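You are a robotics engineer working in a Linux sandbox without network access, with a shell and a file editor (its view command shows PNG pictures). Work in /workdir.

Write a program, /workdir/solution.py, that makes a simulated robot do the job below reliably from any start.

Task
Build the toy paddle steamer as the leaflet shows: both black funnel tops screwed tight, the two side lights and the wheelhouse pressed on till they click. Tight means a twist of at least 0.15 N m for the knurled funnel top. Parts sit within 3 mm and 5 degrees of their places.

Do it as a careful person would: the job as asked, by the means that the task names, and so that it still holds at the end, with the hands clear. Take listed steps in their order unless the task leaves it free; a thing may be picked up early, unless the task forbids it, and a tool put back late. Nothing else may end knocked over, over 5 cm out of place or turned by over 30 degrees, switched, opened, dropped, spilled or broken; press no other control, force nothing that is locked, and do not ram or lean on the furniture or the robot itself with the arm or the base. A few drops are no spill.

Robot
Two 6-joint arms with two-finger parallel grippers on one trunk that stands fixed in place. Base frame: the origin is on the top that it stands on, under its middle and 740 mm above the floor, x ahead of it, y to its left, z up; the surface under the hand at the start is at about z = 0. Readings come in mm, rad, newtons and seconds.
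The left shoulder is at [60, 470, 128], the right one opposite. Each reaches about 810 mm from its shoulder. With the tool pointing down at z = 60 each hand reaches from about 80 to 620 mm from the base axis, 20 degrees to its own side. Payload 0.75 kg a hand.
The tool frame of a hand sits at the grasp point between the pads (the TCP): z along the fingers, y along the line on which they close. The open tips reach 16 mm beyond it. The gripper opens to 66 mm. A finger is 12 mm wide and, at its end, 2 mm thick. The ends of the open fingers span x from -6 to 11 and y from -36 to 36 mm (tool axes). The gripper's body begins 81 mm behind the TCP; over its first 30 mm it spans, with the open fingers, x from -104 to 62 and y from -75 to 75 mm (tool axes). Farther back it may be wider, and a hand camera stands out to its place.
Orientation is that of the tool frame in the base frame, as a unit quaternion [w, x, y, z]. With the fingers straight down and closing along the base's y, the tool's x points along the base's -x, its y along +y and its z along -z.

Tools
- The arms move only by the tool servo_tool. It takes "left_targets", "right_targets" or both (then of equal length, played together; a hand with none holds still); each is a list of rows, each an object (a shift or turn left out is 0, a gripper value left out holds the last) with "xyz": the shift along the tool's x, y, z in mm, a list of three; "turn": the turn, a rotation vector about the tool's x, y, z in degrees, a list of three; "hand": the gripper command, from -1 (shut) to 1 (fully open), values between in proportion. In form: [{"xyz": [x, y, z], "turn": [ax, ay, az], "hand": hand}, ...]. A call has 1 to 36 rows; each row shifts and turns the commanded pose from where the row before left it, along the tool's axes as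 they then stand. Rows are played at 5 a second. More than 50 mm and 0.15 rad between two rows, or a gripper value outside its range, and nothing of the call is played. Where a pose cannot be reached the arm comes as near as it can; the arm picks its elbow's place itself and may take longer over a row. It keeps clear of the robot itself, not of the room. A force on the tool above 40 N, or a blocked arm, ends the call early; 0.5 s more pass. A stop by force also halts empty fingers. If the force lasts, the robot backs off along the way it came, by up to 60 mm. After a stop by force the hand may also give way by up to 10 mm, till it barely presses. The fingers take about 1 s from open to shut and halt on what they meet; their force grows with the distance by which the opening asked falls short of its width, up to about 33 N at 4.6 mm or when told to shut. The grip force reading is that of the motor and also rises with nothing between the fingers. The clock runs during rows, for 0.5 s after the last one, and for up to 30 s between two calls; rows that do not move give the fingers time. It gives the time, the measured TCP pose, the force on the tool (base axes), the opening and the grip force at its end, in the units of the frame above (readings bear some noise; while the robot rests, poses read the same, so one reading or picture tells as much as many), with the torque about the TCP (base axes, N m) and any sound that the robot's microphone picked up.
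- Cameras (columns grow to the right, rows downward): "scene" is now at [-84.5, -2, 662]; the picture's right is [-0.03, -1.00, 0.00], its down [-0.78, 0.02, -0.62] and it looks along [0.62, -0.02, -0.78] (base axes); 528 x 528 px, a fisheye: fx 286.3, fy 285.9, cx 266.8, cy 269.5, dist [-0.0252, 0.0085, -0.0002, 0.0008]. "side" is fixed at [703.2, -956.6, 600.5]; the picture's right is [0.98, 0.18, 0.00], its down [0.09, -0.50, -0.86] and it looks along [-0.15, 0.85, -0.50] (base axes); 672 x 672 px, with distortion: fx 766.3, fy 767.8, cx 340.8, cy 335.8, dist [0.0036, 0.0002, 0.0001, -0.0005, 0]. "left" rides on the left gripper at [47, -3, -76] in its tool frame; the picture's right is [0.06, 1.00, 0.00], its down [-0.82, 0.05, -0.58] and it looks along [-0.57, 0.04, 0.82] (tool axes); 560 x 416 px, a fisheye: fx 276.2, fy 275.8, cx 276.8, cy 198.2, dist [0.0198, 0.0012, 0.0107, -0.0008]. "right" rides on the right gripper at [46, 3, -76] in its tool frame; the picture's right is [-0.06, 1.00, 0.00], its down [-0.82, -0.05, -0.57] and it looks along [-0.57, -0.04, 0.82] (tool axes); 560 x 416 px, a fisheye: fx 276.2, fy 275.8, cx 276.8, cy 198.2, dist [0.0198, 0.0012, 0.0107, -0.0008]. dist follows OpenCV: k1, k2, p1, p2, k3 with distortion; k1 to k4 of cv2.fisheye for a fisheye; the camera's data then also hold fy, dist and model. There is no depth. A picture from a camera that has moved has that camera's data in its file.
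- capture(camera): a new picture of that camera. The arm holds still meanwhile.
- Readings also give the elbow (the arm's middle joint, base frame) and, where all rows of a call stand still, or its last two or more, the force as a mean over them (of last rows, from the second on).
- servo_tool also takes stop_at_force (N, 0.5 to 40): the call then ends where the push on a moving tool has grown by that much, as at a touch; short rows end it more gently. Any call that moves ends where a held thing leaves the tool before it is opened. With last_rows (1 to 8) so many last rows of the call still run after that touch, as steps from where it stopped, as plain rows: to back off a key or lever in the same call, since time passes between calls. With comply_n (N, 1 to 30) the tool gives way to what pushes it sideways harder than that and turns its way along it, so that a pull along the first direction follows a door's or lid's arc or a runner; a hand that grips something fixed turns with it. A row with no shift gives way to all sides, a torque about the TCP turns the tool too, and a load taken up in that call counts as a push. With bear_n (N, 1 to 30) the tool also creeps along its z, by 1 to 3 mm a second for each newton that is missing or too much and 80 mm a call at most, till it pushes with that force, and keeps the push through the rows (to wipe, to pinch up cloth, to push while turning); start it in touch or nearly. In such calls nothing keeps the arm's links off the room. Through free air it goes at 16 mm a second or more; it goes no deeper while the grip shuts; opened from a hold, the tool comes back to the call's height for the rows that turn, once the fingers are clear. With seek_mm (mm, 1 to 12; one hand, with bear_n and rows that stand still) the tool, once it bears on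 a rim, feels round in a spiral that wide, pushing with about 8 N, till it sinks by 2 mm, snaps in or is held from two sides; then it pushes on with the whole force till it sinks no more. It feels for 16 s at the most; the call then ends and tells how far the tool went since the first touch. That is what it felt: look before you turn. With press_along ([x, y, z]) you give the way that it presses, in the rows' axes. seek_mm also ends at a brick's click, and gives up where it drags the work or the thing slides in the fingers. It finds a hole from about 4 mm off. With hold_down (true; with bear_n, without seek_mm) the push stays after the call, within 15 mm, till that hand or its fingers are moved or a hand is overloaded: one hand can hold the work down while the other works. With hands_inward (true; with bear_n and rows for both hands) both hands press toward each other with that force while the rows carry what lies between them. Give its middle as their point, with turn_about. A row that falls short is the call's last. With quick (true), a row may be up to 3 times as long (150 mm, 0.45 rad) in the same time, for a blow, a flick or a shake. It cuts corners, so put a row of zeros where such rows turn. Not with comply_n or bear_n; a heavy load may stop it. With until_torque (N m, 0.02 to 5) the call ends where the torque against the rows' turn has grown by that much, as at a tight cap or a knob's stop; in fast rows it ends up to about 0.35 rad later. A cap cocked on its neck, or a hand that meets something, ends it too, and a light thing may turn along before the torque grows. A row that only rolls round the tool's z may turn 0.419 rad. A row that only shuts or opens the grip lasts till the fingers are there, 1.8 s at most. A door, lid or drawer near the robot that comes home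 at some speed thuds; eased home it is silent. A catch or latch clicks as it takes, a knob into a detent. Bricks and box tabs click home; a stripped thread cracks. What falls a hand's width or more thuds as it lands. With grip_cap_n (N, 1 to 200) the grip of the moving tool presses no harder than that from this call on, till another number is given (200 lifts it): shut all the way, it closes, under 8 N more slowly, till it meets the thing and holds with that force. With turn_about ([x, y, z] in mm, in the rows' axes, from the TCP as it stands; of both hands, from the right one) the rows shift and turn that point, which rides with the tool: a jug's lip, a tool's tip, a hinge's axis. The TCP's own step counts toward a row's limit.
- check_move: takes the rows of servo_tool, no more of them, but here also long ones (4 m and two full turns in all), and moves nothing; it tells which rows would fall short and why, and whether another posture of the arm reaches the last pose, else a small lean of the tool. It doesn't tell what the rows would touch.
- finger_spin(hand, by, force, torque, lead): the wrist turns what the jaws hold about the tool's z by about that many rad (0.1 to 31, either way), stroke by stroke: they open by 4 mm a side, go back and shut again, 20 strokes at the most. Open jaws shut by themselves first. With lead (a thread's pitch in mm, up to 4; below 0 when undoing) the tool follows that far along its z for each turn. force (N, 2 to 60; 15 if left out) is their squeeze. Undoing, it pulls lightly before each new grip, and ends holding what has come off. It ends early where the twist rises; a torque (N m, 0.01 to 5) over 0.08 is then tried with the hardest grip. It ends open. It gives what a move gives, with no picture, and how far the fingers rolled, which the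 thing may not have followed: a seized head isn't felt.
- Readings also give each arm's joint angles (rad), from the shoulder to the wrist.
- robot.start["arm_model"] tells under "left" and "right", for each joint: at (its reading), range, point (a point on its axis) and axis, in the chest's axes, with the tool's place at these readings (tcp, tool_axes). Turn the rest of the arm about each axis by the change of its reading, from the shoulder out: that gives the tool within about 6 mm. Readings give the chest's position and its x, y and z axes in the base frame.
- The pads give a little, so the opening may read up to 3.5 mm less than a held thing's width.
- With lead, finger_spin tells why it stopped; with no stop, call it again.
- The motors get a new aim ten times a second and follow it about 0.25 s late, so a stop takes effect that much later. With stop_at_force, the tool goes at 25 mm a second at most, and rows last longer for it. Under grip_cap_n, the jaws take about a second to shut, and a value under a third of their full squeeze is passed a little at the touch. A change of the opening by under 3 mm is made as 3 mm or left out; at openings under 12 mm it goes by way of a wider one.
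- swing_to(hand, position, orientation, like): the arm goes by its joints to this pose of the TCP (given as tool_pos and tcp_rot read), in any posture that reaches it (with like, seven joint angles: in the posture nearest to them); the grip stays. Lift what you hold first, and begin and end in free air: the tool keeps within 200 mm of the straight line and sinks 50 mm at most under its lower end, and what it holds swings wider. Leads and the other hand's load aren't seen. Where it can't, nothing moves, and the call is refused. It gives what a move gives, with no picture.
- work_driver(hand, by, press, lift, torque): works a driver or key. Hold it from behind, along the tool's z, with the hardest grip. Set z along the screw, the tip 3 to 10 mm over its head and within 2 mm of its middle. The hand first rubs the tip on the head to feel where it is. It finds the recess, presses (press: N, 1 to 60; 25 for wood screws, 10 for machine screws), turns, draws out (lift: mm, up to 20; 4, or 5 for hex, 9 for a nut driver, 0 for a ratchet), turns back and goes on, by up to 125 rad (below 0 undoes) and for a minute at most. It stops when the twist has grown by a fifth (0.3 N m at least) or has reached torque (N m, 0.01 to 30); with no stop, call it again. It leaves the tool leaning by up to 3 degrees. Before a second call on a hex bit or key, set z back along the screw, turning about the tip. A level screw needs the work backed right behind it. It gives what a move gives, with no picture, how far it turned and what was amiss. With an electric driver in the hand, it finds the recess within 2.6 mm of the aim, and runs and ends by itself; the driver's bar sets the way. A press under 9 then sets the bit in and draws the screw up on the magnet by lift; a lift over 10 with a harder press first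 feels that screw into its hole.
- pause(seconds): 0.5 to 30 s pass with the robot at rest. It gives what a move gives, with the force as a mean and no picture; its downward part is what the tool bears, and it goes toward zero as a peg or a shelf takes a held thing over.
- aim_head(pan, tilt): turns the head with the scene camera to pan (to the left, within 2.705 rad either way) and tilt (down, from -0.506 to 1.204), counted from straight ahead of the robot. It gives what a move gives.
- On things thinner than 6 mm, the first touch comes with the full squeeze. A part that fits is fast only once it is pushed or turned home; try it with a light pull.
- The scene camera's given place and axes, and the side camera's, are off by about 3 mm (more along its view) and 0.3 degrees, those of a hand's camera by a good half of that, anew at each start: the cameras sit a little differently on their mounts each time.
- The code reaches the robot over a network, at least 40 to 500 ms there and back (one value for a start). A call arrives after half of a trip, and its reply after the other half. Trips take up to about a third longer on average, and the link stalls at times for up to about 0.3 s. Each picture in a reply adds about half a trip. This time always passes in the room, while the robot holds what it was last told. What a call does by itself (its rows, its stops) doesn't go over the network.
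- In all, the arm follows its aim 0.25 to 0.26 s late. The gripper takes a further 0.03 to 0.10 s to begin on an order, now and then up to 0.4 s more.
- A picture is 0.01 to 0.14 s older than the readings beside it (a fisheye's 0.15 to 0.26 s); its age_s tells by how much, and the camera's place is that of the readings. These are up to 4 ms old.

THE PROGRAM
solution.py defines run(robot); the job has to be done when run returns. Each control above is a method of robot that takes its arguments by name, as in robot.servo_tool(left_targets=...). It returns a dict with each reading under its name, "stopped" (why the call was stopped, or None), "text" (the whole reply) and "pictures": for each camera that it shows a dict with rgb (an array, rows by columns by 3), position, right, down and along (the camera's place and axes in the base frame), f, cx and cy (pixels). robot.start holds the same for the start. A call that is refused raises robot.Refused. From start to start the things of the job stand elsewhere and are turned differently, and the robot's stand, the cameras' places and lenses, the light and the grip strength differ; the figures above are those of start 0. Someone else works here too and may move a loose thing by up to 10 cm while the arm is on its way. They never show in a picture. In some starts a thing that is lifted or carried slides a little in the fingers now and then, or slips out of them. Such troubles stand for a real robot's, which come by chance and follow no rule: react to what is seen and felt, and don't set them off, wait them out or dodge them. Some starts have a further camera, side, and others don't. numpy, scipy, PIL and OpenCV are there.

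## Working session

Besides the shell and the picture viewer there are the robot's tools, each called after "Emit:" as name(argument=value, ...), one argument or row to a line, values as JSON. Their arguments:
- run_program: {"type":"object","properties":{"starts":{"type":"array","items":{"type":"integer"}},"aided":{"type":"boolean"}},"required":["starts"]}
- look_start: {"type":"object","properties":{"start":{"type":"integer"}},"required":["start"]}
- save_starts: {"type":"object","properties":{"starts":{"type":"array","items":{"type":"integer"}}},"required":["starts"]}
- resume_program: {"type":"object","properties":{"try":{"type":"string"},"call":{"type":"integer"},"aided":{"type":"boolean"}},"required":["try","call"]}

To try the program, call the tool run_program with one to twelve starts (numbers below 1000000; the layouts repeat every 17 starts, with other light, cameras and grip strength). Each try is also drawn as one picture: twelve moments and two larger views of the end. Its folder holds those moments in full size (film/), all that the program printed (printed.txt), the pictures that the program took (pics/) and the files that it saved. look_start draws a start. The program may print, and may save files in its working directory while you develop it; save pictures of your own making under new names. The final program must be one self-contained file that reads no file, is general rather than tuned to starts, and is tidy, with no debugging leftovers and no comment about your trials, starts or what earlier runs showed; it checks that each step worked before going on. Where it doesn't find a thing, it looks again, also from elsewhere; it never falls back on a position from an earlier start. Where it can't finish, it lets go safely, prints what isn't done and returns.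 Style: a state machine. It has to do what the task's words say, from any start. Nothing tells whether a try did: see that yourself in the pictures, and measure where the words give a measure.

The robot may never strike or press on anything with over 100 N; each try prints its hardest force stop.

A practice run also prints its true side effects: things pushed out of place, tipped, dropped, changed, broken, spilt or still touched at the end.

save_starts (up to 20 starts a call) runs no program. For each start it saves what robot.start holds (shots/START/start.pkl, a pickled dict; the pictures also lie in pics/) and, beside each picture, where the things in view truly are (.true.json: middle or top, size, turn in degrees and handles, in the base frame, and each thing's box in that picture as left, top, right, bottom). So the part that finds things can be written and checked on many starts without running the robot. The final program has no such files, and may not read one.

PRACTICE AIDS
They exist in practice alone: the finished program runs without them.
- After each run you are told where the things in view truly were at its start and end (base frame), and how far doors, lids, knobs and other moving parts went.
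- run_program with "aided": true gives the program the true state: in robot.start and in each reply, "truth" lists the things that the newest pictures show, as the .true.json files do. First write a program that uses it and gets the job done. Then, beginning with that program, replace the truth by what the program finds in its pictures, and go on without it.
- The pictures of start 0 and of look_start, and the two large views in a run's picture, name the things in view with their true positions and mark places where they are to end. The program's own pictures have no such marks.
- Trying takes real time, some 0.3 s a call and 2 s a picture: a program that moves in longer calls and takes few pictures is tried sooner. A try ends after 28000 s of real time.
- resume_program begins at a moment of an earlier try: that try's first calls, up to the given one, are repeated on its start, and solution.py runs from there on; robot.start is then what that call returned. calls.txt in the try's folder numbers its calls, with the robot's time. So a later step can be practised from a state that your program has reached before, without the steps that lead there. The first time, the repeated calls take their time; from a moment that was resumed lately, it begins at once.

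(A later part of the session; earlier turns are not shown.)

```bash
cd /workdir; cat src/e_parts.py src/f_belief.py src/g_arm.py
```

```text
# ---------------------------------------------------------------------------
# The toy's parts (x toward the bow, z up), how they rest and how to hold them
# ---------------------------------------------------------------------------

DOWN = turn(1, np.pi)
SPINS = turn(2, rad(np.arange(0, 360, 15)))
HALF_TURNS = turn(2, np.array([0, np.pi]))
NO_TURN = np.eye(4)[None]
PAD_MIDDLE = 3.0


class Kind:
    """A sort of thing: its shape, the patches of paint that give it away, and its grips.

    A patch is {paint: (x, z, area)}. A pinch is (x, z, width, dislike); depth is how far
    along the fingers it lies. A thing without spins is round, and with a length it can also
    be held end to end. Rough is how far the shape may be from the real one.
    """

    def __init__(self, shape, patches, pinches=(), depth=13, spins=None, rests=(), rough=0.15, length=0,
                 across=PAD_MIDDLE, hover=45.0):
        self.shape, self.patches, self.rough, self.hover = shape, patches, rough, hover
        self.large = bool(shape.radius > 65)
        self.round = spins is None and bool(pinches)
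        self.same = SPINS if self.round else NO_TURN
        self.rests = [raised(T, -apply(T, shape.points)[:, 2].min()) for T in rests or [np.eye(4)]]
        self.probes = shape.points[np.unique(shape.points // 9, axis=0, return_index=True)[1]]
        if pinches:
            spins = NO_TURN if spins is None else spins
            tilts = rad(np.arange(-140, 141, 10) if self.round else np.arange(-60, 61, 10))
            pinch, spin, tilt = grid(np.arange(len(pinches)), np.arange(len(spins)), tilts)
            x, z, self.widths, self.dislikes = np.array(pinches, float)[pinch].T
            self.grips = pose(np.c_[x, 0 * x, z]) @ spins[spin] @ turn(1, -tilt) @ DOWN
            if length:
                ends = pose((0, 0, length / 2)) @ turn(0, np.array([1, -1]) * np.pi / 2) @ DOWN
                self.grips = np.concatenate([self.grips, ends])
                self.widths, self.dislikes = np.r_[self.widths, length, length], np.r_[self.dislikes, 1, 1]
            self.grips = self.grips @ pose((-across, 0, -depth))


UPRIGHT, LYING, INVERTED = np.eye(4), turn(1, np.pi / 2), turn(1, np.pi)
ROD_X, ROD_TOP, TRAY_FLOOR = 28, 134.5, 4
ROD_HOLES = [(-ROD_X, 0, 4.9, HOLE), (ROD_X, 0, 4.9, HOLE)]
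BOILER_HOLE = (0, 0, 14.7, HOLE)


def hull_shape():
    plan = np.array(mirrored([(-88, 50), (75, 50), (95, 48), (117, 42.7), (140, 33.1), (156, 23.3),
                              (165, 16.3), (174.8, 0)]))
    inset = np.c_[np.where(plan[:, 0] > 150, 1, -1 * (plan[:, 0] < 0)), np.sign(plan[:, 1])]
    solids = [prism(plan, 20.4, 33, BLUE, BOILER_HOLE, (57, 40, 9.3, RED), (57, -40, 9.3, GREEN)),
              prism(plan - inset, 0, 30, RED)]
    for side in (-1, 1):
        fork = (side * 28.4, side * 41.3)
        solids += [box((-144, -88), fork, (6.5, 24.5), RED), box((-144, -134.5), fork, (24.5, 37), RED),
                   box((-123, -88), fork, (24.5, 32.5), RED), rod(3.1, 33, 42, STEEL, 57, side * 40),
                   Lathe([(0, 33, STEEL), (4.55, 33, STEEL), (4.55, 123, STEEL), (4, 124, STEEL),
                          (4, ROD_TOP - 1, STEEL), (3, ROD_TOP, STEEL), (0, ROD_TOP, STEEL)], side * ROD_X, 0, 3)]
    return Shape(*solids)


def deck_shape():
    plan = mirrored([(-82.2, 29.2), (110, 29.2), (124, 27.9), (135, 23.8), (147, 16.6), (154, 9.8), (158.8, 0)])
    socket = Lathe([(0, 8, TAN), (7.6, 8, TAN), (7.6, 27.4, TAN), (4.3, 27.4, TAN), (0, 27.4, HOLE)], 139.3)
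    return Shape(prism(plan, 0, 8, TAN, BOILER_HOLE, *ROD_HOLES), socket,
                 rod(3, 8, 15.7, TAN, -69), rod(3, 8, 15.7, TAN, 108))


def tray_shape(x, y, *fittings):
    walls = [box((12 - x, x - 12), (side * y, side * (y - 3)), (1, 13.1), TEAL, spacing=7) for side in (-1, 1)]
    walls += [box((side * x, side * (x - 3)), (12 - y, y - 12), (1, 13.1), TEAL, spacing=7) for side in (-1, 1)]
    return Shape(prism(rounded(-x, x, y, 12), 0, TRAY_FLOOR, TEAL, spacing=7), *walls, *fittings)


def lathe(*profile, spacing=2.0):
    return Shape(Lathe(profile, spacing=spacing))


def flat_pinches(places, middle, z, width):
    return [(x, z, width, ((x - middle) / 45) ** 2) for x in places]


def light_kind(paint):
    shape = lathe((0, 0, HOLE), (3.5, 0, HOLE), (7.9, 0, paint), (7.9, 15, paint), (5.8, 21.7, paint),
                  (0, 22.8, paint), spacing=1.5)
    return Kind(shape, {paint: (0, 11, 300)}, [(0, 10, 16, 0)], rests=[UPRIGHT, LYING], length=22.8)


def figure_kind(paint, cap):
    shape = lathe((0, 0, paint), (9.25, 0, paint), (9.25, 14.4, paint), (7.2, 24, paint), (8, 26.5, SKIN),
                  (8, 32, SKIN), (8.4, 32.1, WHITE), (cap, 37.5, WHITE), (0, 37.5, WHITE))
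    return Kind(shape, {paint: (0, 11, 280)}, [(0, 13, 18.5, 0), (0, 33, 16.5, 1.5)], rests=[UPRIGHT, LYING])


def mast_shape():
    pole = Lathe([(0, 0, WHITE), (4, 0, WHITE), (4, 45.5, WHITE), (8.8, 45.5, BLUE), (8.8, 57.7, BLUE),
                  (4, 57.7, BLUE), (4, 99, WHITE), (3, 100, WHITE), (0, 100, WHITE)])
    flag = [(x, y, z) for x, z in ((-3, 78), (-3, 96), (-28, 87)) for y in (-0.5, 0.5)]
    return Shape(pole, Block(flag, RED, spacing=2))


HULL = Kind(hull_shape(), {BLUE: (30, 32, 20000)},
            [(x, z, 9.1, z / 80 + 3 * (x < 0)) for x in (-ROD_X, ROD_X) for z in (52, 97, 132.5)], 8, SPINS)
BOILER = Kind(lathe((0, 0, GREY), (13.8, 0, GREY), (13.8, 35.5, GREY), (10.8, 41, GREY), (6.1, 41, GREY),
                    (0, 41, ORANGE)), {ORANGE: (0, 41, 115), GREY: (0, 21, 950)}, [(0, 31, 28, 0)], rests=[UPRIGHT, LYING])
WHEEL = Kind(Shape(rod(23.2, -24.7, 24.7, YELLOW, spacing=3), rod(4.1, 24.7, 41, WHITE), rod(4.1, -41, -24.7, WHITE)),
             {YELLOW: (0, 0, 2200)}, [(0, 0, 46, 0)], depth=3, rests=[LYING], rough=0.3)
WHEEL.same = np.concatenate([SPINS, INVERTED @ SPINS])
DECK = Kind(deck_shape(), {TAN: (35, 7, 11000)}, flat_pinches(range(-60, 106, 15), 35, 3.5, 58.4), 15, HALF_TURNS)
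CABIN = Kind(Shape(prism(rounded(-46.2, 88.1, 23.2, 6), 0, 34, WHITE, BOILER_HOLE, *ROD_HOLES)),
             {WHITE: (23, 25, 6500)}, flat_pinches(range(-30, 76, 15), 25, 22, 46.4), 13, HALF_TURNS)
ROOF = Kind(Shape(prism(rounded(-52, 94.1, 28, 7.7), 0, 7.2, BLUE, *ROD_HOLES), rod(3.8, 7.2, 17.3, BLUE, 72)),
            {BLUE: (21, 6, 7500)}, flat_pinches(range(-30, 76, 15), 21, 3.0, 56), 15, HALF_TURNS)
FUNNEL = Kind(lathe((0, 0, HOLE), (5, 0, HOLE), (11.8, 0, YELLOW), (11.8, 39, YELLOW), (10.8, 40, YELLOW),
                    (5, 40, YELLOW), (0, 40, HOLE)),
              {YELLOW: (0, 20, 800)}, [(0, 24, 23.6, 0)], rests=[UPRIGHT, LYING])
TOP = Kind(lathe((0, 0, BLACK), (14.25, 0, BLACK), (14.25, 14.5, BLACK), (13.2, 15.5, BLACK), (0, 15.5, BLACK)),
           {BLACK: (0, 8, 720)}, [(0, 8, 28.5, 0)], depth=11, rests=[UPRIGHT, LYING], across=0, hover=30)
HOUSE = Kind(lathe((0, 0, PALE), (16.4, 0, PALE), (16.4, 11.7, PALE), (16.4, 21.6, BLACK), (16.4, 24.2, PALE),
                   (17.4, 24.2, RED), (17.4, 25.4, RED), (8.3, 29, RED), (0, 29.8, RED)),
             {RED: (0, 27, 780)}, [(0, 12, 32.8, 0)], rests=[UPRIGHT, LYING])
RING = Kind(lathe(*[(12.7 + 4.5 * np.sin(a), 4.5 - 4.5 * np.cos(a), ORANGE) for a in np.linspace(0, 2 * np.pi, 17)]),
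            {ORANGE: (0, 4.5, 650)}, [(0, 3.5, 34, 0)], depth=15)
MAST = Kind(mast_shape(), {BLUE: (0, 52, 250)}, [(0, 51, 17.6, 0), (0, 70, 8, 1.5)], spins=SPINS)
SMALL_TRAY = Kind(tray_shape(130.3, 100.2, rod(9, 4, 24, TEAL, -92, 60)), {TEAL: (0, 5, 42000)}, rough=3)
BIG_TRAY = Kind(tray_shape(145, 133.2), {TEAL: (0, 5, 50000)}, rough=3)
EASEL = Kind(Shape(box((0, 188), (-210, 210), (0, 2), PALE, spacing=8),
                   Block([(x + t, y, z) for x, z in ((188, 0), (44, 260)) for t in (0, 3) for y in (-210, 210)],
                         PALE, spacing=8)), {PALE: (70, 2, 55000)}, rough=3)
BIN = Kind(Shape(Block([(x, y, 0) for x, y in rounded(-119, 119, 77, 20)]
                       + [(x, y, 60) for x, y in rounded(-135, 135, 106, 25)], BLUE, spacing=8),
                 box((-115, 115), (-85, 85), (55, 72), UNSEEN, spacing=30)), {BLUE: (0, 35, 35000)}, rough=5)
TRAYS = (SMALL_TRAY, BIG_TRAY)
FURNITURE = TRAYS + (EASEL, BIN)

THINGS = {
    "hull": HULL, "big tray": BIG_TRAY, "small tray": SMALL_TRAY, "easel": EASEL, "first bin": BIN, "second bin": BIN,
    "boiler": BOILER, "paddle wheel": WHEEL, "deck": DECK, "cabin": CABIN, "roof": ROOF,
    "green light": light_kind(GREEN), "red light": light_kind(RED), "aft funnel": FUNNEL, "fore funnel": FUNNEL,
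    "aft top": TOP, "fore top": TOP, "wheelhouse": HOUSE, "sailor": figure_kind(GREEN, 6.6),
    "captain": figure_kind(BLUE, 8.3), "life ring": RING, "mast": MAST,
}


class Step:
    """One step of the leaflet: a part's seat on another, and how far it slides down to get there.

    Drop is how much of that way it may go on its own where the fingers cannot follow.
    """

    def __init__(self, part, base, place, slide, fastening=None, drop=0, axes=UPRIGHT):
        self.part, self.base, self.seat = part, base, pose(place) @ axes
        self.slide, self.fastening, self.drop = slide, fastening, drop
        self.care = 6 if fastening else 1


PRESSED, SCREWED = "pressed", "screwed"
HULL_STEPS = [
    Step("boiler", "hull", (0, 0, 20.4), 12.6, drop=8),
    Step("paddle wheel", "hull", (-128.2, 0, 29), 30, axes=turn(0, np.pi / 2)),
    Step("green light", "hull", (57, -40, 33), 9, PRESSED),
    Step("red light", "hull", (57, 40, 33), 9, PRESSED),
    Step("deck", "hull", (0, 0, 33), ROD_TOP - 33, drop=8),
    Step("cabin", "hull", (0, 0, 41), ROD_TOP - 41),
    Step("roof", "hull", (0, 0, 75), ROD_TOP - 75, drop=4),
]
TOPSIDE_STEPS = [
    Step("aft funnel", "hull", (-ROD_X, 0, 82), ROD_TOP - 82),
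    Step("fore funnel", "hull", (ROD_X, 0, 82), ROD_TOP - 82),
    Step("aft top", "hull", (-ROD_X, 0, 122), ROD_TOP - 122, SCREWED),
    Step("fore top", "hull", (ROD_X, 0, 122), ROD_TOP - 122, SCREWED),
    Step("wheelhouse", "roof", (72, 0, 7.2), 10.1, PRESSED),
    Step("sailor", "deck", (-69, 0, 8), 7.7),
    Step("captain", "deck", (108, 0, 8), 7.7),
    Step("life ring", "deck", (139.3, 0, 8), 19.4, drop=12),
    Step("mast", "deck", (139.3, 0, 8), 19.4),
]
STEPS = HULL_STEPS + TOPSIDE_STEPS


# ---------------------------------------------------------------------------
# Belief: one Kalman filter over the arms' errors, the cameras and all things
# ---------------------------------------------------------------------------

class Belief:
    """The joint uncertainty of all frames; each frame keeps its own best guess."""

    def __init__(self):
        self.frames = []
        self.cov = np.zeros((0, 0))

    def enrol(self, frame):
        self.frames.append(frame)
        self.cov = np.pad(self.cov, (0, 6))
        return slice(len(self.cov) - 6, len(self.cov))

    def relative(self, thing, camera):
        """How the errors move a thing, about its own origin, in a camera's axes."""
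        about = twist_map(thing.pose()[:3, 3], camera.pose()[:3, :3])
        return np.linalg.solve(about, thing.slope() - camera.slope())

    def learn(self, slope, noise, weight, pull):
        """Takes in a measurement of slope @ errors, given as information matrix and vector.

        A large correction leaves a little doubt behind, as the slopes hold only nearby.
        """
        shared = self.cov @ slope.T
        gain = shared @ np.linalg.inv(np.eye(len(slope)) + weight @ (slope @ shared + noise))
        self.cov -= gain @ weight @ shared.T
        self.cov = (self.cov + self.cov.T) / 2
        change = gain @ pull
        self.cov += np.diag((0.06 * change) ** 2)
        for frame in self.frames:
            frame.nudge(change[frame.span])


class Frame:
    """An uncertain pose, relative to a parent frame or to the robot's base."""

    def __init__(self, belief, parent=None, local=np.eye(4), sigma=0.0):
        self.belief, self.span = belief, belief.enrol(self)
        self.put(parent, local, sigma)

    def put(self, parent, local, sigma, axes=np.eye(3)):
        self.parent, self.local = parent, local
        self.belief.cov[self.span] = self.belief.cov[:, self.span] = 0
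        self.loosen(sigma, axes)

    def loosen(self, sigma, axes=np.eye(3)):
        root = twist_map(np.zeros(3), axes) * sigma
        self.belief.cov[self.span, self.span] += root @ root.T

    def pose(self):
        return self.local if self.parent is None else self.parent.pose() @ self.local

    def rides_on(self, other):
        return self.parent is not None and (self.parent is other or self.parent.rides_on(other))

    def slope(self):
        """How the errors move this frame, as a twist about the base origin."""
        above = np.eye(4) if self.parent is None else self.parent.pose()
        slope = np.zeros((6, len(self.belief.cov))) if self.parent is None else self.parent.slope()
        slope[:, self.span] = self.own_slope(above)
        return slope

    def own_slope(self, above):
        return twist_map(apply(above, self.local[:3, 3]), above[:3, :3])

    def nudge(self, change):
        self.local = nudged(self.local, change)


class Thing(Frame):
    def __init__(self, belief, name, kind):
        super().__init__(belief)
        self.name, self.kind = name, kind
        self.found, self.trust = False, 0.0

    def placed(self):
        return self.kind.shape, self.pose()

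    def jolt(self):
        """How far a knock may shift it: on its floor, on the boat, or between the fingers."""
        if self.parent is None:
            return resting_sigmas(self.kind, self.local, 4) / (1, 1, 1, 1, 1, 3)
        return sigmas(2, 0.05) if isinstance(self.parent, Thing) else sigmas((3, 0.2, 3), (0.03, 0.2, 0.03))


def sigmas(shift, angle):
    return np.r_[np.broadcast_to(shift, 3), np.broadcast_to(angle, 3)].astype(float)


def resting_sigmas(kind, T, shift):
    """How far a thing that rests on a floor may be from a guess."""
    yaw = 0.001 if kind.round and abs(T[2, 2]) > 0.7 else 0.12 if kind.large else 0.3
    if kind in (DECK, ROOF):
        return sigmas((shift, shift, 5), (0.06, 0.06, yaw))
    if kind.round:
        return sigmas((shift, shift, 0.6), (0.02, 0.02, yaw))
    return sigmas((shift, shift, 0.3), (0.003, 0.003, yaw))


# ---------------------------------------------------------------------------
# The arms: kinematics, bulk, and what is known of their errors
# ---------------------------------------------------------------------------

UPPER_ARM, FOREARM, HAND = np.array([59.5, 0, 300]), 300.0, 199.8
LOWEST = np.array([-2.2, -1.7, 0.45, -2.9, 0.3, -2.9])
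HIGHEST = np.array([2.2, 1.17, 2.9, 2.9, 2.08, 2.9])
STIFFNESS = np.array([43, 265, 227, 10.4, 90, 10.4]) * 1000
WANDER = sigmas(0.5, 0.0018)
FULL_OPENING = 66.0


def chain(q):
    """The frames of the six joints and of the tool, from the shoulder."""
    frames, T = [], np.eye(4)
    links = [(0, 0, 0), (0, 0, 0), UPPER_ARM, (0, 0, FOREARM), (0, 0, 0), (0, 0, 0)]
    for joint, (axis, link) in enumerate(zip((2, 1, 1, 2, 1, 2), links)):
        T = T @ pose(link) @ turn(axis, q[..., joint])
        frames.append(T)
    return frames + [T @ pose((0, 0, HAND))]


def joint_twists(frames):
    """Each joint's motion as a twist about the origin, one column for each."""
    axes = np.array([T[:3, axis] for T, axis in zip(frames, (2, 1, 1, 2, 1, 2))])
    return np.hstack([np.cross([T[:3, 3] for T in frames[:6]], axes), axes]).T


def solve(T):
    """Joint angles for tool poses given from the shoulder; the elbow is straight where they are too far."""
    wrist = T[..., :3, 3] - HAND * T[..., :3, 2]
    upper, crook = norm(UPPER_ARM), np.arctan2(UPPER_ARM[0], UPPER_ARM[2])
    bend = np.arccos(np.clip(((wrist ** 2).sum(-1) - upper ** 2 - FOREARM ** 2) / (2 * upper * FOREARM), -1, 1))
    swivel = heading(wrist)
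    shoulder = (np.arctan2(np.hypot(wrist[..., 0], wrist[..., 1]), wrist[..., 2]) - crook
                - np.arctan2(FOREARM * np.sin(bend), upper + FOREARM * np.cos(bend)))
    M = turn(1, -shoulder - bend - crook) @ turn(2, -swivel) @ T
    return np.stack([swivel, shoulder, bend + crook, np.arctan2(M[..., 1, 2], M[..., 0, 2]),
                     np.arccos(np.clip(M[..., 2, 2], -1, 1)), np.arctan2(M[..., 2, 1], -M[..., 2, 0])], -1)


# A finger's sections: (z, least x, most x, inner y, outer y), with y counted from the opening.
FINGER = np.array([(16, -1.6, 8.6, 0, 0.1), (-14, -12.7, 14.2, 3.1, 14.5), (-40, -22.3, 19.1, 5.7, 27),
                   (-46, -27.5, 27, 6.6, 28.5), (-81, -22, 25, 8, 28.5)])
HAND_BOXES = [((-25, 22), (-75, 75), (-108, -81)), ((-38, 18), (-30, 30), (-170, -87)),
              ((-22, 22), (-32, 32), (-222, -170)), ((-114, -61), (-23, 23), (-139, -93)),
              ((-65, -35), (-12, 12), (-135, -112)), ((42, 62), (-10, 10), (-94, -74)),
              ((20, 50), (-10, 10), (-110, -88))]


def finger_blocks(side, opening, tip_paint, margin):
    corners = [[(x, side * (y + opening / 2), row[0]) for x in row[1:3] for y in row[3:]] for row in FINGER]
    return [Block(corners[0] + corners[1], tip_paint, margin=margin, spacing=1),
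            Block(corners[1] + corners[2], UNSEEN, margin=margin, spacing=20),
            Block(corners[2] + corners[3] + corners[4], UNSEEN, margin=2 * margin, spacing=20)]


def hand_balls():
    """Balls (x, y, z, radius, side) that cover the hand; a side of +1 or -1 moves with that finger."""
    balls = []
    for z in (15.4, 11, 5, -2, -10, -19, -29, -40, -52, -68):
        low, high, inner, outer = (np.interp(-z, -FINGER[:, 0], FINGER[:, k]) for k in range(1, 5))
        radius = max(1, (outer - inner) / 2)
        for x in np.linspace(low + radius, high - radius, 2 if z > 6 else 3):
            balls += [(x, side * (inner + radius), z - max(0, z + radius - 16), radius, side) for side in (-1, 1)]
    for spans in HAND_BOXES:
        half = min(14, *((high - low) / 2 for low, high in spans))
        steps = [np.linspace(low + half, high - half, int((high - low) / (1.7 * half) + 0.3)) for low, high in spans]
        balls += [(*centre, 1.2 * half, 0) for centre in zip(*grid(*steps))]
    return np.array(balls)


BALLS = hand_balls()
PALM = Shape(*(box(*spans, UNSEEN, spacing=30) for spans in HAND_BOXES))
FINGERS = {side: Shape(*finger_blocks(side, 0, UNSEEN, 0.6)) for side in (-1, 1)}
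OPEN_FINGERS = Shape(*finger_blocks(-1, FULL_OPENING, BLACK, 0), *finger_blocks(1, FULL_OPENING, BLACK, 0))
LINK = Shape(rod(36, -30, 320, UNSEEN, spacing=30))
UPPER_BALLS = np.array([(0, 0, z, 24) for z in range(80, 241, 32)] + [(5, 0, 290, 50), (55, 0, 300, 55)], float)
FORE_BALLS = np.array([(0, 0, z, 36) for z in (60, 100, 140, 180, 220, 260, 300)], float)
LINK_RADII = np.r_[UPPER_BALLS[:, 3], FORE_BALLS[:, 3]] + 8


def hand_centres(opening):
    """The balls' centres in the tool's frame, for one opening or for many."""
    return BALLS[:, :3] + np.multiply.outer(opening, np.outer(BALLS[:, 4], [0, 0.5, 0]))


class Joints(Frame):
    """The tool's pose from the shoulder: joint angles as read, plus unknown offsets."""

    def __init__(self, belief, base):
        super().__init__(belief, base, sigma=np.array([0.025, 0.025, 0.03, 0.05, 0.05, 0.05]))
        self.read, self.offset = np.zeros(6), np.zeros(6)

    def own_slope(self, above):
        return joint_twists([above @ T for T in chain(self.read + self.offset)])

    def nudge(self, change):
        self.offset = self.offset + change
        self.local = chain(self.read + self.offset)[6]


class Arm:
    """Where an arm, its tool and its camera truly are; angles are counted as the motors read them."""

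    def __init__(self, belief, name, start):
        self.name, self.side = name, 1 if name == "left" else -1
        self.shoulder = pose((60, 470 * self.side, 128))
        self.base = Frame(belief, None, self.shoulder, sigmas(5, 0.01))
        self.joints = Joints(belief, self.base)
        self.tool = Frame(belief, self.joints, sigma=WANDER)
        mount = inverse(self.read_pose(start)) @ camera_pose(start["pictures"][name])
        self.camera = Frame(belief, self.tool, mount, sigmas(2, 0.005))
        self.mount = mount
        self.held, self.calibrated = None, False
        self.note(start)

    def read_pose(self, reply):
        w, x, y, z = reply[self.name + "_tcp_rot"]
        return pose(reply[self.name + "_tool_pos"], Rotation.from_quat([x, y, z, w]).as_matrix())

    def note(self, reply):
        self.width, self.readings = reply[self.name + "_width"], reply[self.name + "_joint angles"]
        self.note_pose(self.read_pose(reply))

    def note_pose(self, read_pose):
        """Takes a new reading; what the arm's model misses is forgotten as the posture changes."""
        q = solve(inverse(self.shoulder) @ read_pose)
        kept = np.exp(-(norm(q - self.joints.read) / 0.5) ** 1.3)
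        self.joints.read = q
        self.joints.nudge(0)
        tool, cov = self.tool, self.tool.belief.cov
        tool.local = nudged(np.eye(4), kept * difference(tool.local, np.eye(4)))
        cov[tool.span] *= kept
        cov[:, tool.span] *= kept
        tool.loosen(WANDER * np.sqrt(1 - kept ** 2))

    @property
    def q(self):
        return self.joints.read

    def angles(self, T):
        """The readings at which the tool truly has these poses."""
        return solve(inverse(self.base.local) @ T @ inverse(self.tool.local)) - self.joints.offset

    def frames(self, q):
        """The true frames of the upper arm, the forearm and the tool at these readings."""
        frames = chain(q + self.joints.offset)
        return [self.base.local @ T for T in (frames[1], frames[2], frames[6] @ self.tool.local)]

    def link_centres(self, q):
        upper, fore, _ = self.frames(q)
        return np.concatenate([apply(upper, UPPER_BALLS[:, :3]), apply(fore, FORE_BALLS[:, :3])], -2)

    def reaches(self, q):
        return ((q > LOWEST) & (q < HIGHEST)).all(-1) & (q[..., 2] + self.joints.offset[2] > 0.4)

    def placed(self):
        upper, fore, tool = self.frames(self.q)
        return [(LINK, upper), (LINK, fore), (PALM, tool)] + [
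            (shape, tool @ pose((0, side * self.width / 2, 0))) for side, shape in FINGERS.items()]
```

```bash
cd /workdir; cat src/d_edges.py src/h_see.py
```

```text
# ---------------------------------------------------------------------------
# Edges: where a model says they are, and where the picture has them
# ---------------------------------------------------------------------------

class Outline:
    """The visible edge points of the first of the placed shapes, with the paint on either side."""

    def __init__(self, picture, camera, placed, spacing, side=1.6):
        shape, T = placed[0]
        self.picture = picture
        eye = camera[:3, 3]
        found = [solid.edges(apply(inverse(T), eye)) for solid in shape.solids]
        rows = np.vstack([rows[seen] for rows, seen in found])
        owner = np.concatenate([np.full(seen.sum(), n) for n, (_, seen) in enumerate(found)])
        self.points, self.tangents = rows[:, :3], rows[:, 3:]
        self.move(inverse(camera) @ T)
        keep = np.flatnonzero(picture.inside(self.pixels))
        direction = heading(self.across[keep]) % np.pi // 0.8
        cells = (self.pixels[keep] // spacing) @ [4, 4000] + direction
        keep = keep[np.unique(cells, return_index=True)[1]] if spacing > 3 else keep
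        pixels, across = self.pixels[keep], self.across[keep]
        probes = picture.rays(np.vstack([pixels - side * across, pixels + side * across]))
        hits = Hits(placed, eye, probes @ camera[:3, :3].T)
        depth, paint, rise, body, solid = (
            v.reshape(2, -1) for v in (hits.depth, hits.paint, hits.rise, hits.body, hits.solid))
        own = (body == 0) & (solid == owner[keep])
        distance = np.linalg.norm(self.seen_at[keep], axis=1)
        hidden = (depth < distance - np.where(own, 12, 2.5)).any(0) | (paint == UNSEEN).any(0)
        shaded = own.all(0) & (np.abs(rise[0] - rise[1]) > 0.7) & (paint[0] > UNSEEN)
        useful = own.any(0) & ~hidden & ((paint[0] != paint[1]) | shaded) & (paint.max(0) > UNSEEN)
        cells = (pixels // spacing) @ [256, 256000] + paint.T @ [1, 16]
        chosen = np.flatnonzero(useful)[np.unique(cells[useful], return_index=True)[1]]
        self.rows = keep[chosen]
        self.points, self.tangents = self.points[self.rows], self.tangents[self.rows]
        self.paint, self.own = paint[:, chosen], body[:, chosen] == 0
        self.step = np.where(self.paint[0] == self.paint[1], np.sign(rise[1] - rise[0])[chosen], 0)
        self.move(inverse(camera) @ T)

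    def __len__(self):
        return len(self.points)

    def move(self, in_camera):
        """Projects the points anew, for another pose of the shape in the camera's frame."""
        self.seen_at = apply(in_camera, self.points)
        self.pixels = self.picture.project(self.seen_at)
        run = self.picture.project(self.seen_at + 0.1 * self.tangents @ in_camera[:3, :3].T) - self.pixels
        self.across = unit(run[:, ::-1] * [1, -1])

    def slopes(self):
        """Pixels across each edge for one mm along each axis of the camera."""
        moved = self.picture.project(self.seen_at + 0.01 * np.eye(3)[:, None])
        return ((moved - self.pixels) * self.across).sum(2).T * 100

    def agreement(self, pixels, side):
        """How well the paints on both sides fit, for edges at pixels (..., point, 2)."""
        at = [pixels - side * self.across, pixels + side * self.across]
        fit = 1.0
        for a, b in ((0, 1), (1, 0)):
            match = self.picture.matches(self.paint[a], at[a])
            unlike = 1 - self.picture.matches(self.paint[b], at[a])
            known = self.paint[a] > UNSEEN
            other = np.where(self.own[a] | (self.paint[a] == self.paint[b]), match, np.maximum(match, 0.4 * unlike))
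            fit = fit * np.where(known, other, np.where(self.paint[a] == HOLE, 0.6 + 0.4 * unlike, unlike))
        return fit

    def measure(self, reach):
        """Offsets of the picture's edges along the normals, how sure each is, and whether it is lit."""
        steps = np.arange(-reach - 1.5, reach + 1.6, 0.5)
        line = self.pixels + steps[:, None, None] * self.across
        run = self.across[:, ::-1] * [0.8, -0.8]
        strip = sum(self.picture.colours(line + k * run) for k in (-1, 0, 1)) / 3
        change = strip[2:] - strip[:-2]
        strength = np.linalg.norm(change, axis=2) / np.sqrt(np.abs(strip[1:-1].max(2)) + 0.15)
        darker_hole = (self.paint[0] == HOLE) * 1.0 - (self.paint[1] == HOLE)
        wanted = np.where(np.maximum(*self.paint) == WHITE, self.step + darker_hole, self.step)
        before, middle, after = strength[:-2], strength[1:-1], strength[2:]
        peak = (middle > before) & (middle >= after) & (change[1:-1].sum(2) * wanted >= 0)
        offsets = steps[2:-2, None] + 0.25 * (before - after) / np.minimum(before - 2 * middle + after, -1e-9)
        sure = peak * middle ** 2 / (middle ** 2 + 0.06 ** 2) * self.agreement(line[2:-2], 2.0)
        best = (sure * np.exp(-0.5 * (steps[2:-2, None] / reach) ** 2)).argmax(0)
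        column = np.arange(len(self))
        sure = sure[best, column]
        lit = np.maximum(np.clip(strip.max((0, 2)) / 0.12 - 0.6, 0, 1), sure)
        return np.where(sure > 0.15, offsets[best, column], 0), np.where(sure > 0.15, sure, 0), lit


# ---------------------------------------------------------------------------
# Seeing: fitting the things' shapes to a picture
# ---------------------------------------------------------------------------

HARD_TO_FIT = [kind.shape for kind in FURNITURE + (HULL,)]
FEWEST_EDGES = 12


class Fit:
    """The pose near a guess at which a shape best fits a picture.

    The body lists that shape and what rides on it, each with its pose on the first.
    Twists are about the shape's origin, in the camera's axes; cov says how far to search.
    """

    def __init__(self, picture, camera, body, guess, others, cov, prior=None):
        self.picture, self.camera, self.body, self.others = picture, camera, body, others
        self.guess = inverse(camera) @ guess
        self.twist, self.score, self.count = np.zeros(6), 0.0, 0
        self.outline = self.trace(2.5)
        blur = self.blur(self.outline, cov) if len(self.outline) >= FEWEST_EDGES else 0
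        if blur > 1.5:
            self.search(cov)
            self.outline = self.trace(2.5)
        if len(self.outline) >= FEWEST_EDGES:
            self.refine(cov if prior is None else prior, min(blur, self.size() / 4))

    def pose(self):
        return self.camera @ nudged(self.guess, self.twist)

    def trace(self, spacing):
        placed = [(shape, self.pose() @ T) for shape, T in self.body]
        return Outline(self.picture, self.camera, placed + self.others, spacing)

    def size(self):
        return np.sqrt(self.outline.pixels.var(0).sum())

    def slopes(self, outline):
        slopes = outline.slopes()
        return np.hstack([slopes, np.cross(outline.seen_at - self.guess[:3, 3] - self.twist[:3], slopes)])

    def blur(self, outline, cov):
        """How many pixels the edges may be off."""
        slopes = self.slopes(outline)
        return np.sqrt(np.percentile(((slopes @ cov) * slopes).sum(1), 80))

    def search(self, cov):
        """Narrows a cloud of poses down to those that have the right paints beside the edges."""
        random = np.random.default_rng(0)
        size = self.size()
        outline = self.trace(size / 6) if size > 20 else self.outline
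        weight, mean = np.linalg.inv(cov), np.zeros(6)
        for _ in range(9 if len(outline) else 0):
            blur = self.blur(outline, cov)
            if blur < 0.9:
                break
            count = int(np.clip(100 + 900 * blur / size, 150, 900))
            twists = mean + random.standard_normal((count, 6)) @ np.linalg.cholesky(cov).T
            pixels = self.picture.project(apply(nudged(self.guess, twists), outline.points))
            side = max(1.8, min(0.6 * blur, 0.25 * size, 9))
            score = outline.agreement(pixels, side).mean(1) - 0.002 * ((twists @ weight) * twists).sum(1)
            best = twists[np.argsort(score)[-14:]]
            mean, cov = best.mean(0), np.cov(best.T) + 0.06 * cov
        self.twist = mean

    def refine(self, cov, blur):
        """Draws the outline onto the picture's edges, allowing for a shape that looks a little fat or thin."""
        prior = np.pad(np.linalg.inv(cov), (0, 1))
        prior[6, 6] = 0.3 ** -2
        state = np.r_[self.twist, 0]
        for reach in [reach for reach in (10, 7, 5) if reach < blur] + [4, 3, 2, 2]:
            outline = self.outline
            offsets, sure, lit = outline.measure(reach)
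            slopes = np.c_[self.slopes(outline), outline.own[0] * 1.0 - outline.own[1]]
            wanted = offsets + slopes[:, :6] @ state[:6]
            for _ in range(2):
                misfit = wanted - slopes @ state
                weighted = slopes.T * sure / (1 + (misfit / (0.45 * reach)) ** 2) ** 2 / max(0.7, reach / 5) ** 2
                weight, pull = weighted @ slopes, weighted @ wanted
                state = np.linalg.solve(weight + prior, pull)
            self.twist = state[:6]
            outline.move(nudged(self.guess, self.twist))
        self.misfit, self.sure = wanted - slopes @ state, sure
        self.count = lit.sum()
        self.score = (sure * np.exp(-0.5 * self.misfit ** 2)).sum() / max(self.count, 1)
        fat = weight[:6, 6] / (weight[6, 6] + prior[6, 6])
        self.weight, self.pull = weight[:6, :6] - np.outer(fat, weight[6, :6]), pull[:6] - fat * pull[6]

    @property
    def good(self):
        return self.score > (0.27 if self.body[0][0] in HARD_TO_FIT else 0.36) + 2.5 / max(self.count, 1)


class View:
    """A picture, the frame of the camera that took it, and what can be learnt from the two."""

    def __init__(self, world, camera, picture):
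        self.world, self.camera, self.picture = world, camera, picture
        self.fits = {}
        u, v = np.meshgrid(np.arange(2, picture.width, 4), np.arange(2, picture.height, 4))
        pixels, eye = np.c_[u.ravel(), v.ravel()], camera.pose()
        hits = Hits(world.arm_shapes(), eye[:3, 3], picture.rays(pixels) @ eye[:3, :3].T)
        covered = ((hits.body >= 0) | ~picture.inside(pixels, 3)).reshape(u.shape)
        self.covered = cv2.resize(cv2.dilate(np.uint8(covered), np.ones((3, 3), np.uint8)),
                                  (picture.width, picture.height), interpolation=cv2.INTER_NEAREST)

    def around(self, thing):
        """All that may hide a thing or lie behind it."""
        return self.world.placed(*self.world.family(thing)) + self.world.arm_shapes()

    def size(self, thing):
        """Roughly how many pixels across a thing shows; 0 if it is out of view."""
        points = apply(inverse(self.camera.pose()) @ thing.pose(), thing.kind.probes)
        pixels = self.picture.project(points)
        pixels = pixels[self.picture.inside(pixels)]
        return np.sqrt(pixels.var(0).sum()) if len(pixels) > 3 else 0

    def learn(self, frame, body, others, rough, cov=None, jolt=None):
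        """Fits a body that rides on the frame, and learns from it if the fit is good.

        A rough shape misleads most about its distance. A poor fit is tried again as if after a jolt.
        """
        belief = self.world.belief
        slope = belief.relative(frame, self.camera)
        shape, camera = body[0][0], self.camera.pose()
        sight = apply(inverse(camera) @ frame.pose(), shape.centre)
        blur = rough + norm(sight) / 2000
        noise = np.diag(sigmas(blur, blur / max(shape.radius, 40)) ** 2)
        noise[:3, :3] += np.outer(sight, sight) * (5 * rough / shape.radius) ** 2
        prior = slope @ belief.cov @ slope.T + noise
        fit = Fit(self.picture, camera, body, frame.pose(), others, 2 * prior if cov is None else cov, prior)
        if jolt is not None and fit.score < 0.55 and fit.count > 30:
            root = slope[:, frame.span] * jolt
            prior = prior + root @ root.T
            jolted = Fit(self.picture, camera, body, frame.pose(), others, 2 * prior, prior)
            if jolted.good and jolted.score > fit.score + 0.07 and jolted.count > 0.6 * fit.count:
                frame.loosen(jolt)
                fit = jolted
        if fit.good:
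            belief.learn(slope, noise, fit.weight, fit.pull)
        return fit

    def follow(self, thing, cov=None):
        jolt = None if thing.kind in FURNITURE else thing.jolt()
        fit = self.learn(thing, self.world.body(thing), self.around(thing), thing.kind.rough, cov, jolt)
        self.fits[thing] = fit
        if self.near(fit):
            thing.trust += 0.5 * (fit.score - thing.trust)
        return fit.good

    def calibrate(self, arm):
        """Finds how the camera sits on its mount, from the open fingers."""
        arm.calibrated = self.learn(arm.tool, [(OPEN_FINGERS, np.eye(4))], [], 0.1).good

    def follow_all(self, things):
        sizes = {thing: self.size(thing) for thing in things if thing.found}
        for thing in sorted(sizes, key=lambda thing: (thing.kind in FURNITURE, -sizes[thing])):
            if sizes[thing] > 7:
                self.follow(thing)

    def take_stock(self, arm):
        """Follows what is known, gives up on what is plainly gone, and looks for what is missing."""
        things = [thing for thing in self.world.things.values() if thing.kind not in (EASEL, BIN)]
        known = [thing for thing in self.world.known() if thing in things]
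        self.follow_all(known)
        if self.lost():
            arm.tool.loosen(sigmas(4, 0.02))
            self.follow_all([thing for thing in known if not self.saw(thing)])
        for thing in known:
            if self.missed(thing) and thing.parent is None and thing.kind not in FURNITURE:
                (self.hunt if thing is self.world.hull else self.reconsider)(thing)
                thing.found = not self.gone(thing)
        if not all(thing.found for thing in things):
            self.discover([thing for thing in things if not thing.found or thing.parent is None and thing.trust < 0.68
                           and thing.kind not in FURNITURE + (HULL,)])

    def lost(self):
        """Whether most of what should show is missed, so that the camera is not where it is believed to be."""
        things = [thing for thing in self.fits if thing.kind not in FURNITURE]
        return sum(map(self.missed, things)) > max(1, sum(map(self.saw, things)))

    @staticmethod
    def near(fit):
        """Whether a fit was made from near, and not at the picture's blurred rim."""
        return fit.count > 22 and norm(fit.guess[:3, 3]) < min(380, 1.5 * fit.guess[2, 3])

    def gone(self, thing):
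        """Whether a thing's place is in plain view, without the thing."""
        return self.fits[thing].score < 0.22 and self.near(self.fits[thing])

    def reconsider(self, thing):
        """Finds a thing afresh from its patch of paint, in case it rests otherwise than was thought."""
        kind, eye = thing.kind, self.camera.pose()[:3, 3]
        thing.found = False
        patches = [(paint, count, rays) for paint in kind.patches for count, rays, _ in self.blobs(paint)
                   if (Hits([thing.placed()], eye, rays).body == 0).mean() > 0.3]
        thing.found = True
        rivals = [self.try_pose(thing, T, 2 + 0.1 * kind.shape.radius) for patch in patches for T in self.guesses(kind, *patch)]
        best = max([fit for fit in rivals if fit.good and self.fits_in(thing, fit.pose())],
                   key=lambda fit: fit.score, default=None)
        better = best is not None and best.score > self.try_pose(thing, thing.pose(), 1.5).score + 0.05
        if better:
            self.adopt(thing, best.pose())
        return better

    def hunt(self, thing):
        """Looks all round its last place for a large thing that may have been pushed or turned."""
        T = thing.pose()
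        for reach, turns in ((0, (0, -0.25, 0.25, -0.5, 0.5)), (45, (0, -0.4, 0.4)), (90, (0, -0.4, 0.4))):
            places = np.unique((reach * turn(2, np.arange(8) * np.pi / 4)[:, :3, 0]).round(), axis=0)
            fits = [self.try_pose(thing, nudged(T, np.r_[place, 0, 0, yaw]), 20) for place in places for yaw in turns]
            best = max(fits, key=lambda fit: fit.score * (fit.count > 80))
            if best.count > 80 and best.score > 0.5:
                self.adopt(thing, station_poses(station(best.pose())))
                return

    def saw(self, thing):
        return thing in self.fits and self.fits[thing].good

    def missed(self, thing):
        """Whether a thing should have shown well, but is not where it is believed to be."""
        return thing in self.fits and self.fits[thing].count > 22 and not self.fits[thing].good

    def blobs(self, paint):
        """Patches of a paint that nothing known accounts for, the largest first.

        Each comes as its pixel count, some of its rays, and whether it is in whole view.
        """
        mask = np.uint8(paint_matches(self.picture.rgb, [paint])[paint] > 0.5)
        mask = cv2.morphologyEx(mask, cv2.MORPH_OPEN, np.ones((2, 2), np.uint8))
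        if paint == TEAL:
            mask = cv2.morphologyEx(mask, cv2.MORPH_CLOSE, np.ones((15, 15), np.uint8))
        _, labels, stats, _ = cv2.connectedComponentsWithStats(mask)
        for label in np.argsort(-stats[1:, 4])[:25] + 1:
            v, u = np.nonzero(labels == label)
            if len(u) < 12:
                break
            sample = np.random.default_rng(0).choice(len(u), min(len(u), 150), replace=False)
            pixels = np.c_[u, v][sample]
            camera = self.camera.pose()
            rays = self.picture.rays(pixels) @ camera[:3, :3].T
            hits = Hits(self.world.placed() + self.world.arm_shapes(), camera[:3, 3], rays)
            known = np.isin(hits.paint, (paint, UNSEEN, HOLE, PALE, STEEL)) | ~self.picture.inside(pixels, 0)
            if known.mean() < 0.6 and rays[~known, 2].max() < -0.25:
                yield len(u) * (1 - known.mean()), rays[~known], not self.covered[v, u].any()

    def guesses(self, kind, paint, count, rays):
        """Poses in which a kind of thing would make such a patch."""
        eye = self.camera.pose()[:3, 3]
        x, z, usual_area = kind.patches[paint]
        for rest in kind.rests:
            height, floor = apply(rest, (x, 0, z))[2], 0
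            for _ in range(3):
                points = eye + rays * ((floor + height - eye[2]) / rays[:, 2:])
                middle = points.mean(0)
                floor = self.world.floor(middle)
            area = count * (norm(middle - eye) / self.picture.focal[0]) ** 2
            if not (0.25 < area / usual_area < 2.4 and on_table(middle)):
                continue
            if kind in FURNITURE:
                near = points[points[:, 0] < np.percentile(points[:, 0], 50)]
                yield pose((middle[0] - x, middle[1], 0))
                yield pose(((points.min(0) + points.max(0)) / 2 - (x, 0, 0)) * (1, 1, 0))
                yield pose((near[:, 0].min() - kind.shape.low[0], near[:, 1].mean(), 0))
                continue
            along = heading(np.linalg.svd(points - middle, full_matrices=False)[2][0])
            turns = 1 if kind.round and abs(rest[2, 2]) > 0.5 else 2 if kind.large else 8
            for yaw in along + np.arange(turns) * 2 * np.pi / turns:
                T = turn(2, yaw) @ rest
                yield pose(middle - apply(T, (x, 0, z))) @ T

    def try_pose(self, thing, T, shift):
        """Fits a thing that lies somewhere near a pose."""
        to_camera = twist_map(np.zeros(3), self.camera.pose()[:3, :3].T)
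        root = to_camera * resting_sigmas(thing.kind, T, shift)
        return Fit(self.picture, self.camera.pose(), self.world.body(thing), T, self.around(thing), root @ root.T)

    def adopt(self, thing, T):
        """Takes a thing to rest at about this pose, and fits it there."""
        thing.put(None, T, resting_sigmas(thing.kind, T, 50))
        root = twist_map(np.zeros(3), self.camera.pose()[:3, :3].T) * sigmas(0.3, 0.003)
        thing.found = self.follow(thing, root @ root.T)

    def discover(self, things):
        """Looks for things that are missing or in doubt, the large ones first.

        A part that is not in whole view is too easily mistaken, and is only marked for another look.
        """
        for large in (True, False):
            for paint in PAINTS:
                wanted = [thing for thing in things if paint in thing.kind.patches and thing.kind.large == large]
                for count, rays, whole in self.blobs(paint) if wanted else ():
                    kinds = {thing.kind: thing for thing in sorted(wanted[::-1], key=lambda thing: -thing.trust * thing.found)
                             if whole and thing.kind not in FURNITURE + (HULL,) or not thing.found}
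                    fits = [(self.try_pose(thing, T, 2 + 0.1 * kind.shape.radius), thing)
                            for kind, thing in kinds.items() for T in self.guesses(kind, paint, count, rays)]
                    fit, thing = max([(fit, thing) for fit, thing in fits if self.convincing(fit, thing, rays)],
                                     key=lambda pair: pair[0].score, default=(None, None))
                    if fit is None or thing.found and fit.score < thing.trust + 0.1:
                        continue
                    if thing.kind in FURNITURE or whole and norm(fit.guess[:3, 3]) < 330 + 4 * thing.kind.shape.radius:
                        self.adopt(thing, fit.pose())
                        thing.trust = fit.score
                    elif not thing.found:
                        thing.put(None, fit.pose(), 0)

    def convincing(self, fit, thing, rays):
        """Whether a fit is good, covers the patch, and leaves the thing outside all others."""
        T = fit.pose()
        covered = (Hits([(thing.kind.shape, T)], fit.camera[:3, 3], rays).body == 0).mean()
        if thing.kind in FURNITURE or not fit.good or covered < 0.7:
            return thing.kind in FURNITURE and fit.good and covered > 0.55
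        least = 0.68 if thing.kind is TOP else 0.42 + 4 / fit.count
        return self.fits_in(thing, T) and (thing.kind.large or fit.score > least)

    def fits_in(self, thing, T):
        """Whether a thing at this pose is outside all others; a tray's thin rim does not count."""
        others = [other.placed() for other in self.world.known(thing) if other.kind not in TRAYS]
        apart = min((norm(apply(T, thing.kind.shape.centre) - apply(S, shape.centre)) for shape, S in others), default=99)
        return apart > 14 and gaps(others, apply(T, thing.kind.probes), 0).min() > -4


def station(T):
    """The x, y and heading of a pose."""
    return np.r_[T[:2, 3], heading(T[:3, 0])]


def station_poses(stations):
    return pose(stations * (1, 1, 0)) @ turn(2, stations[..., 2])
```

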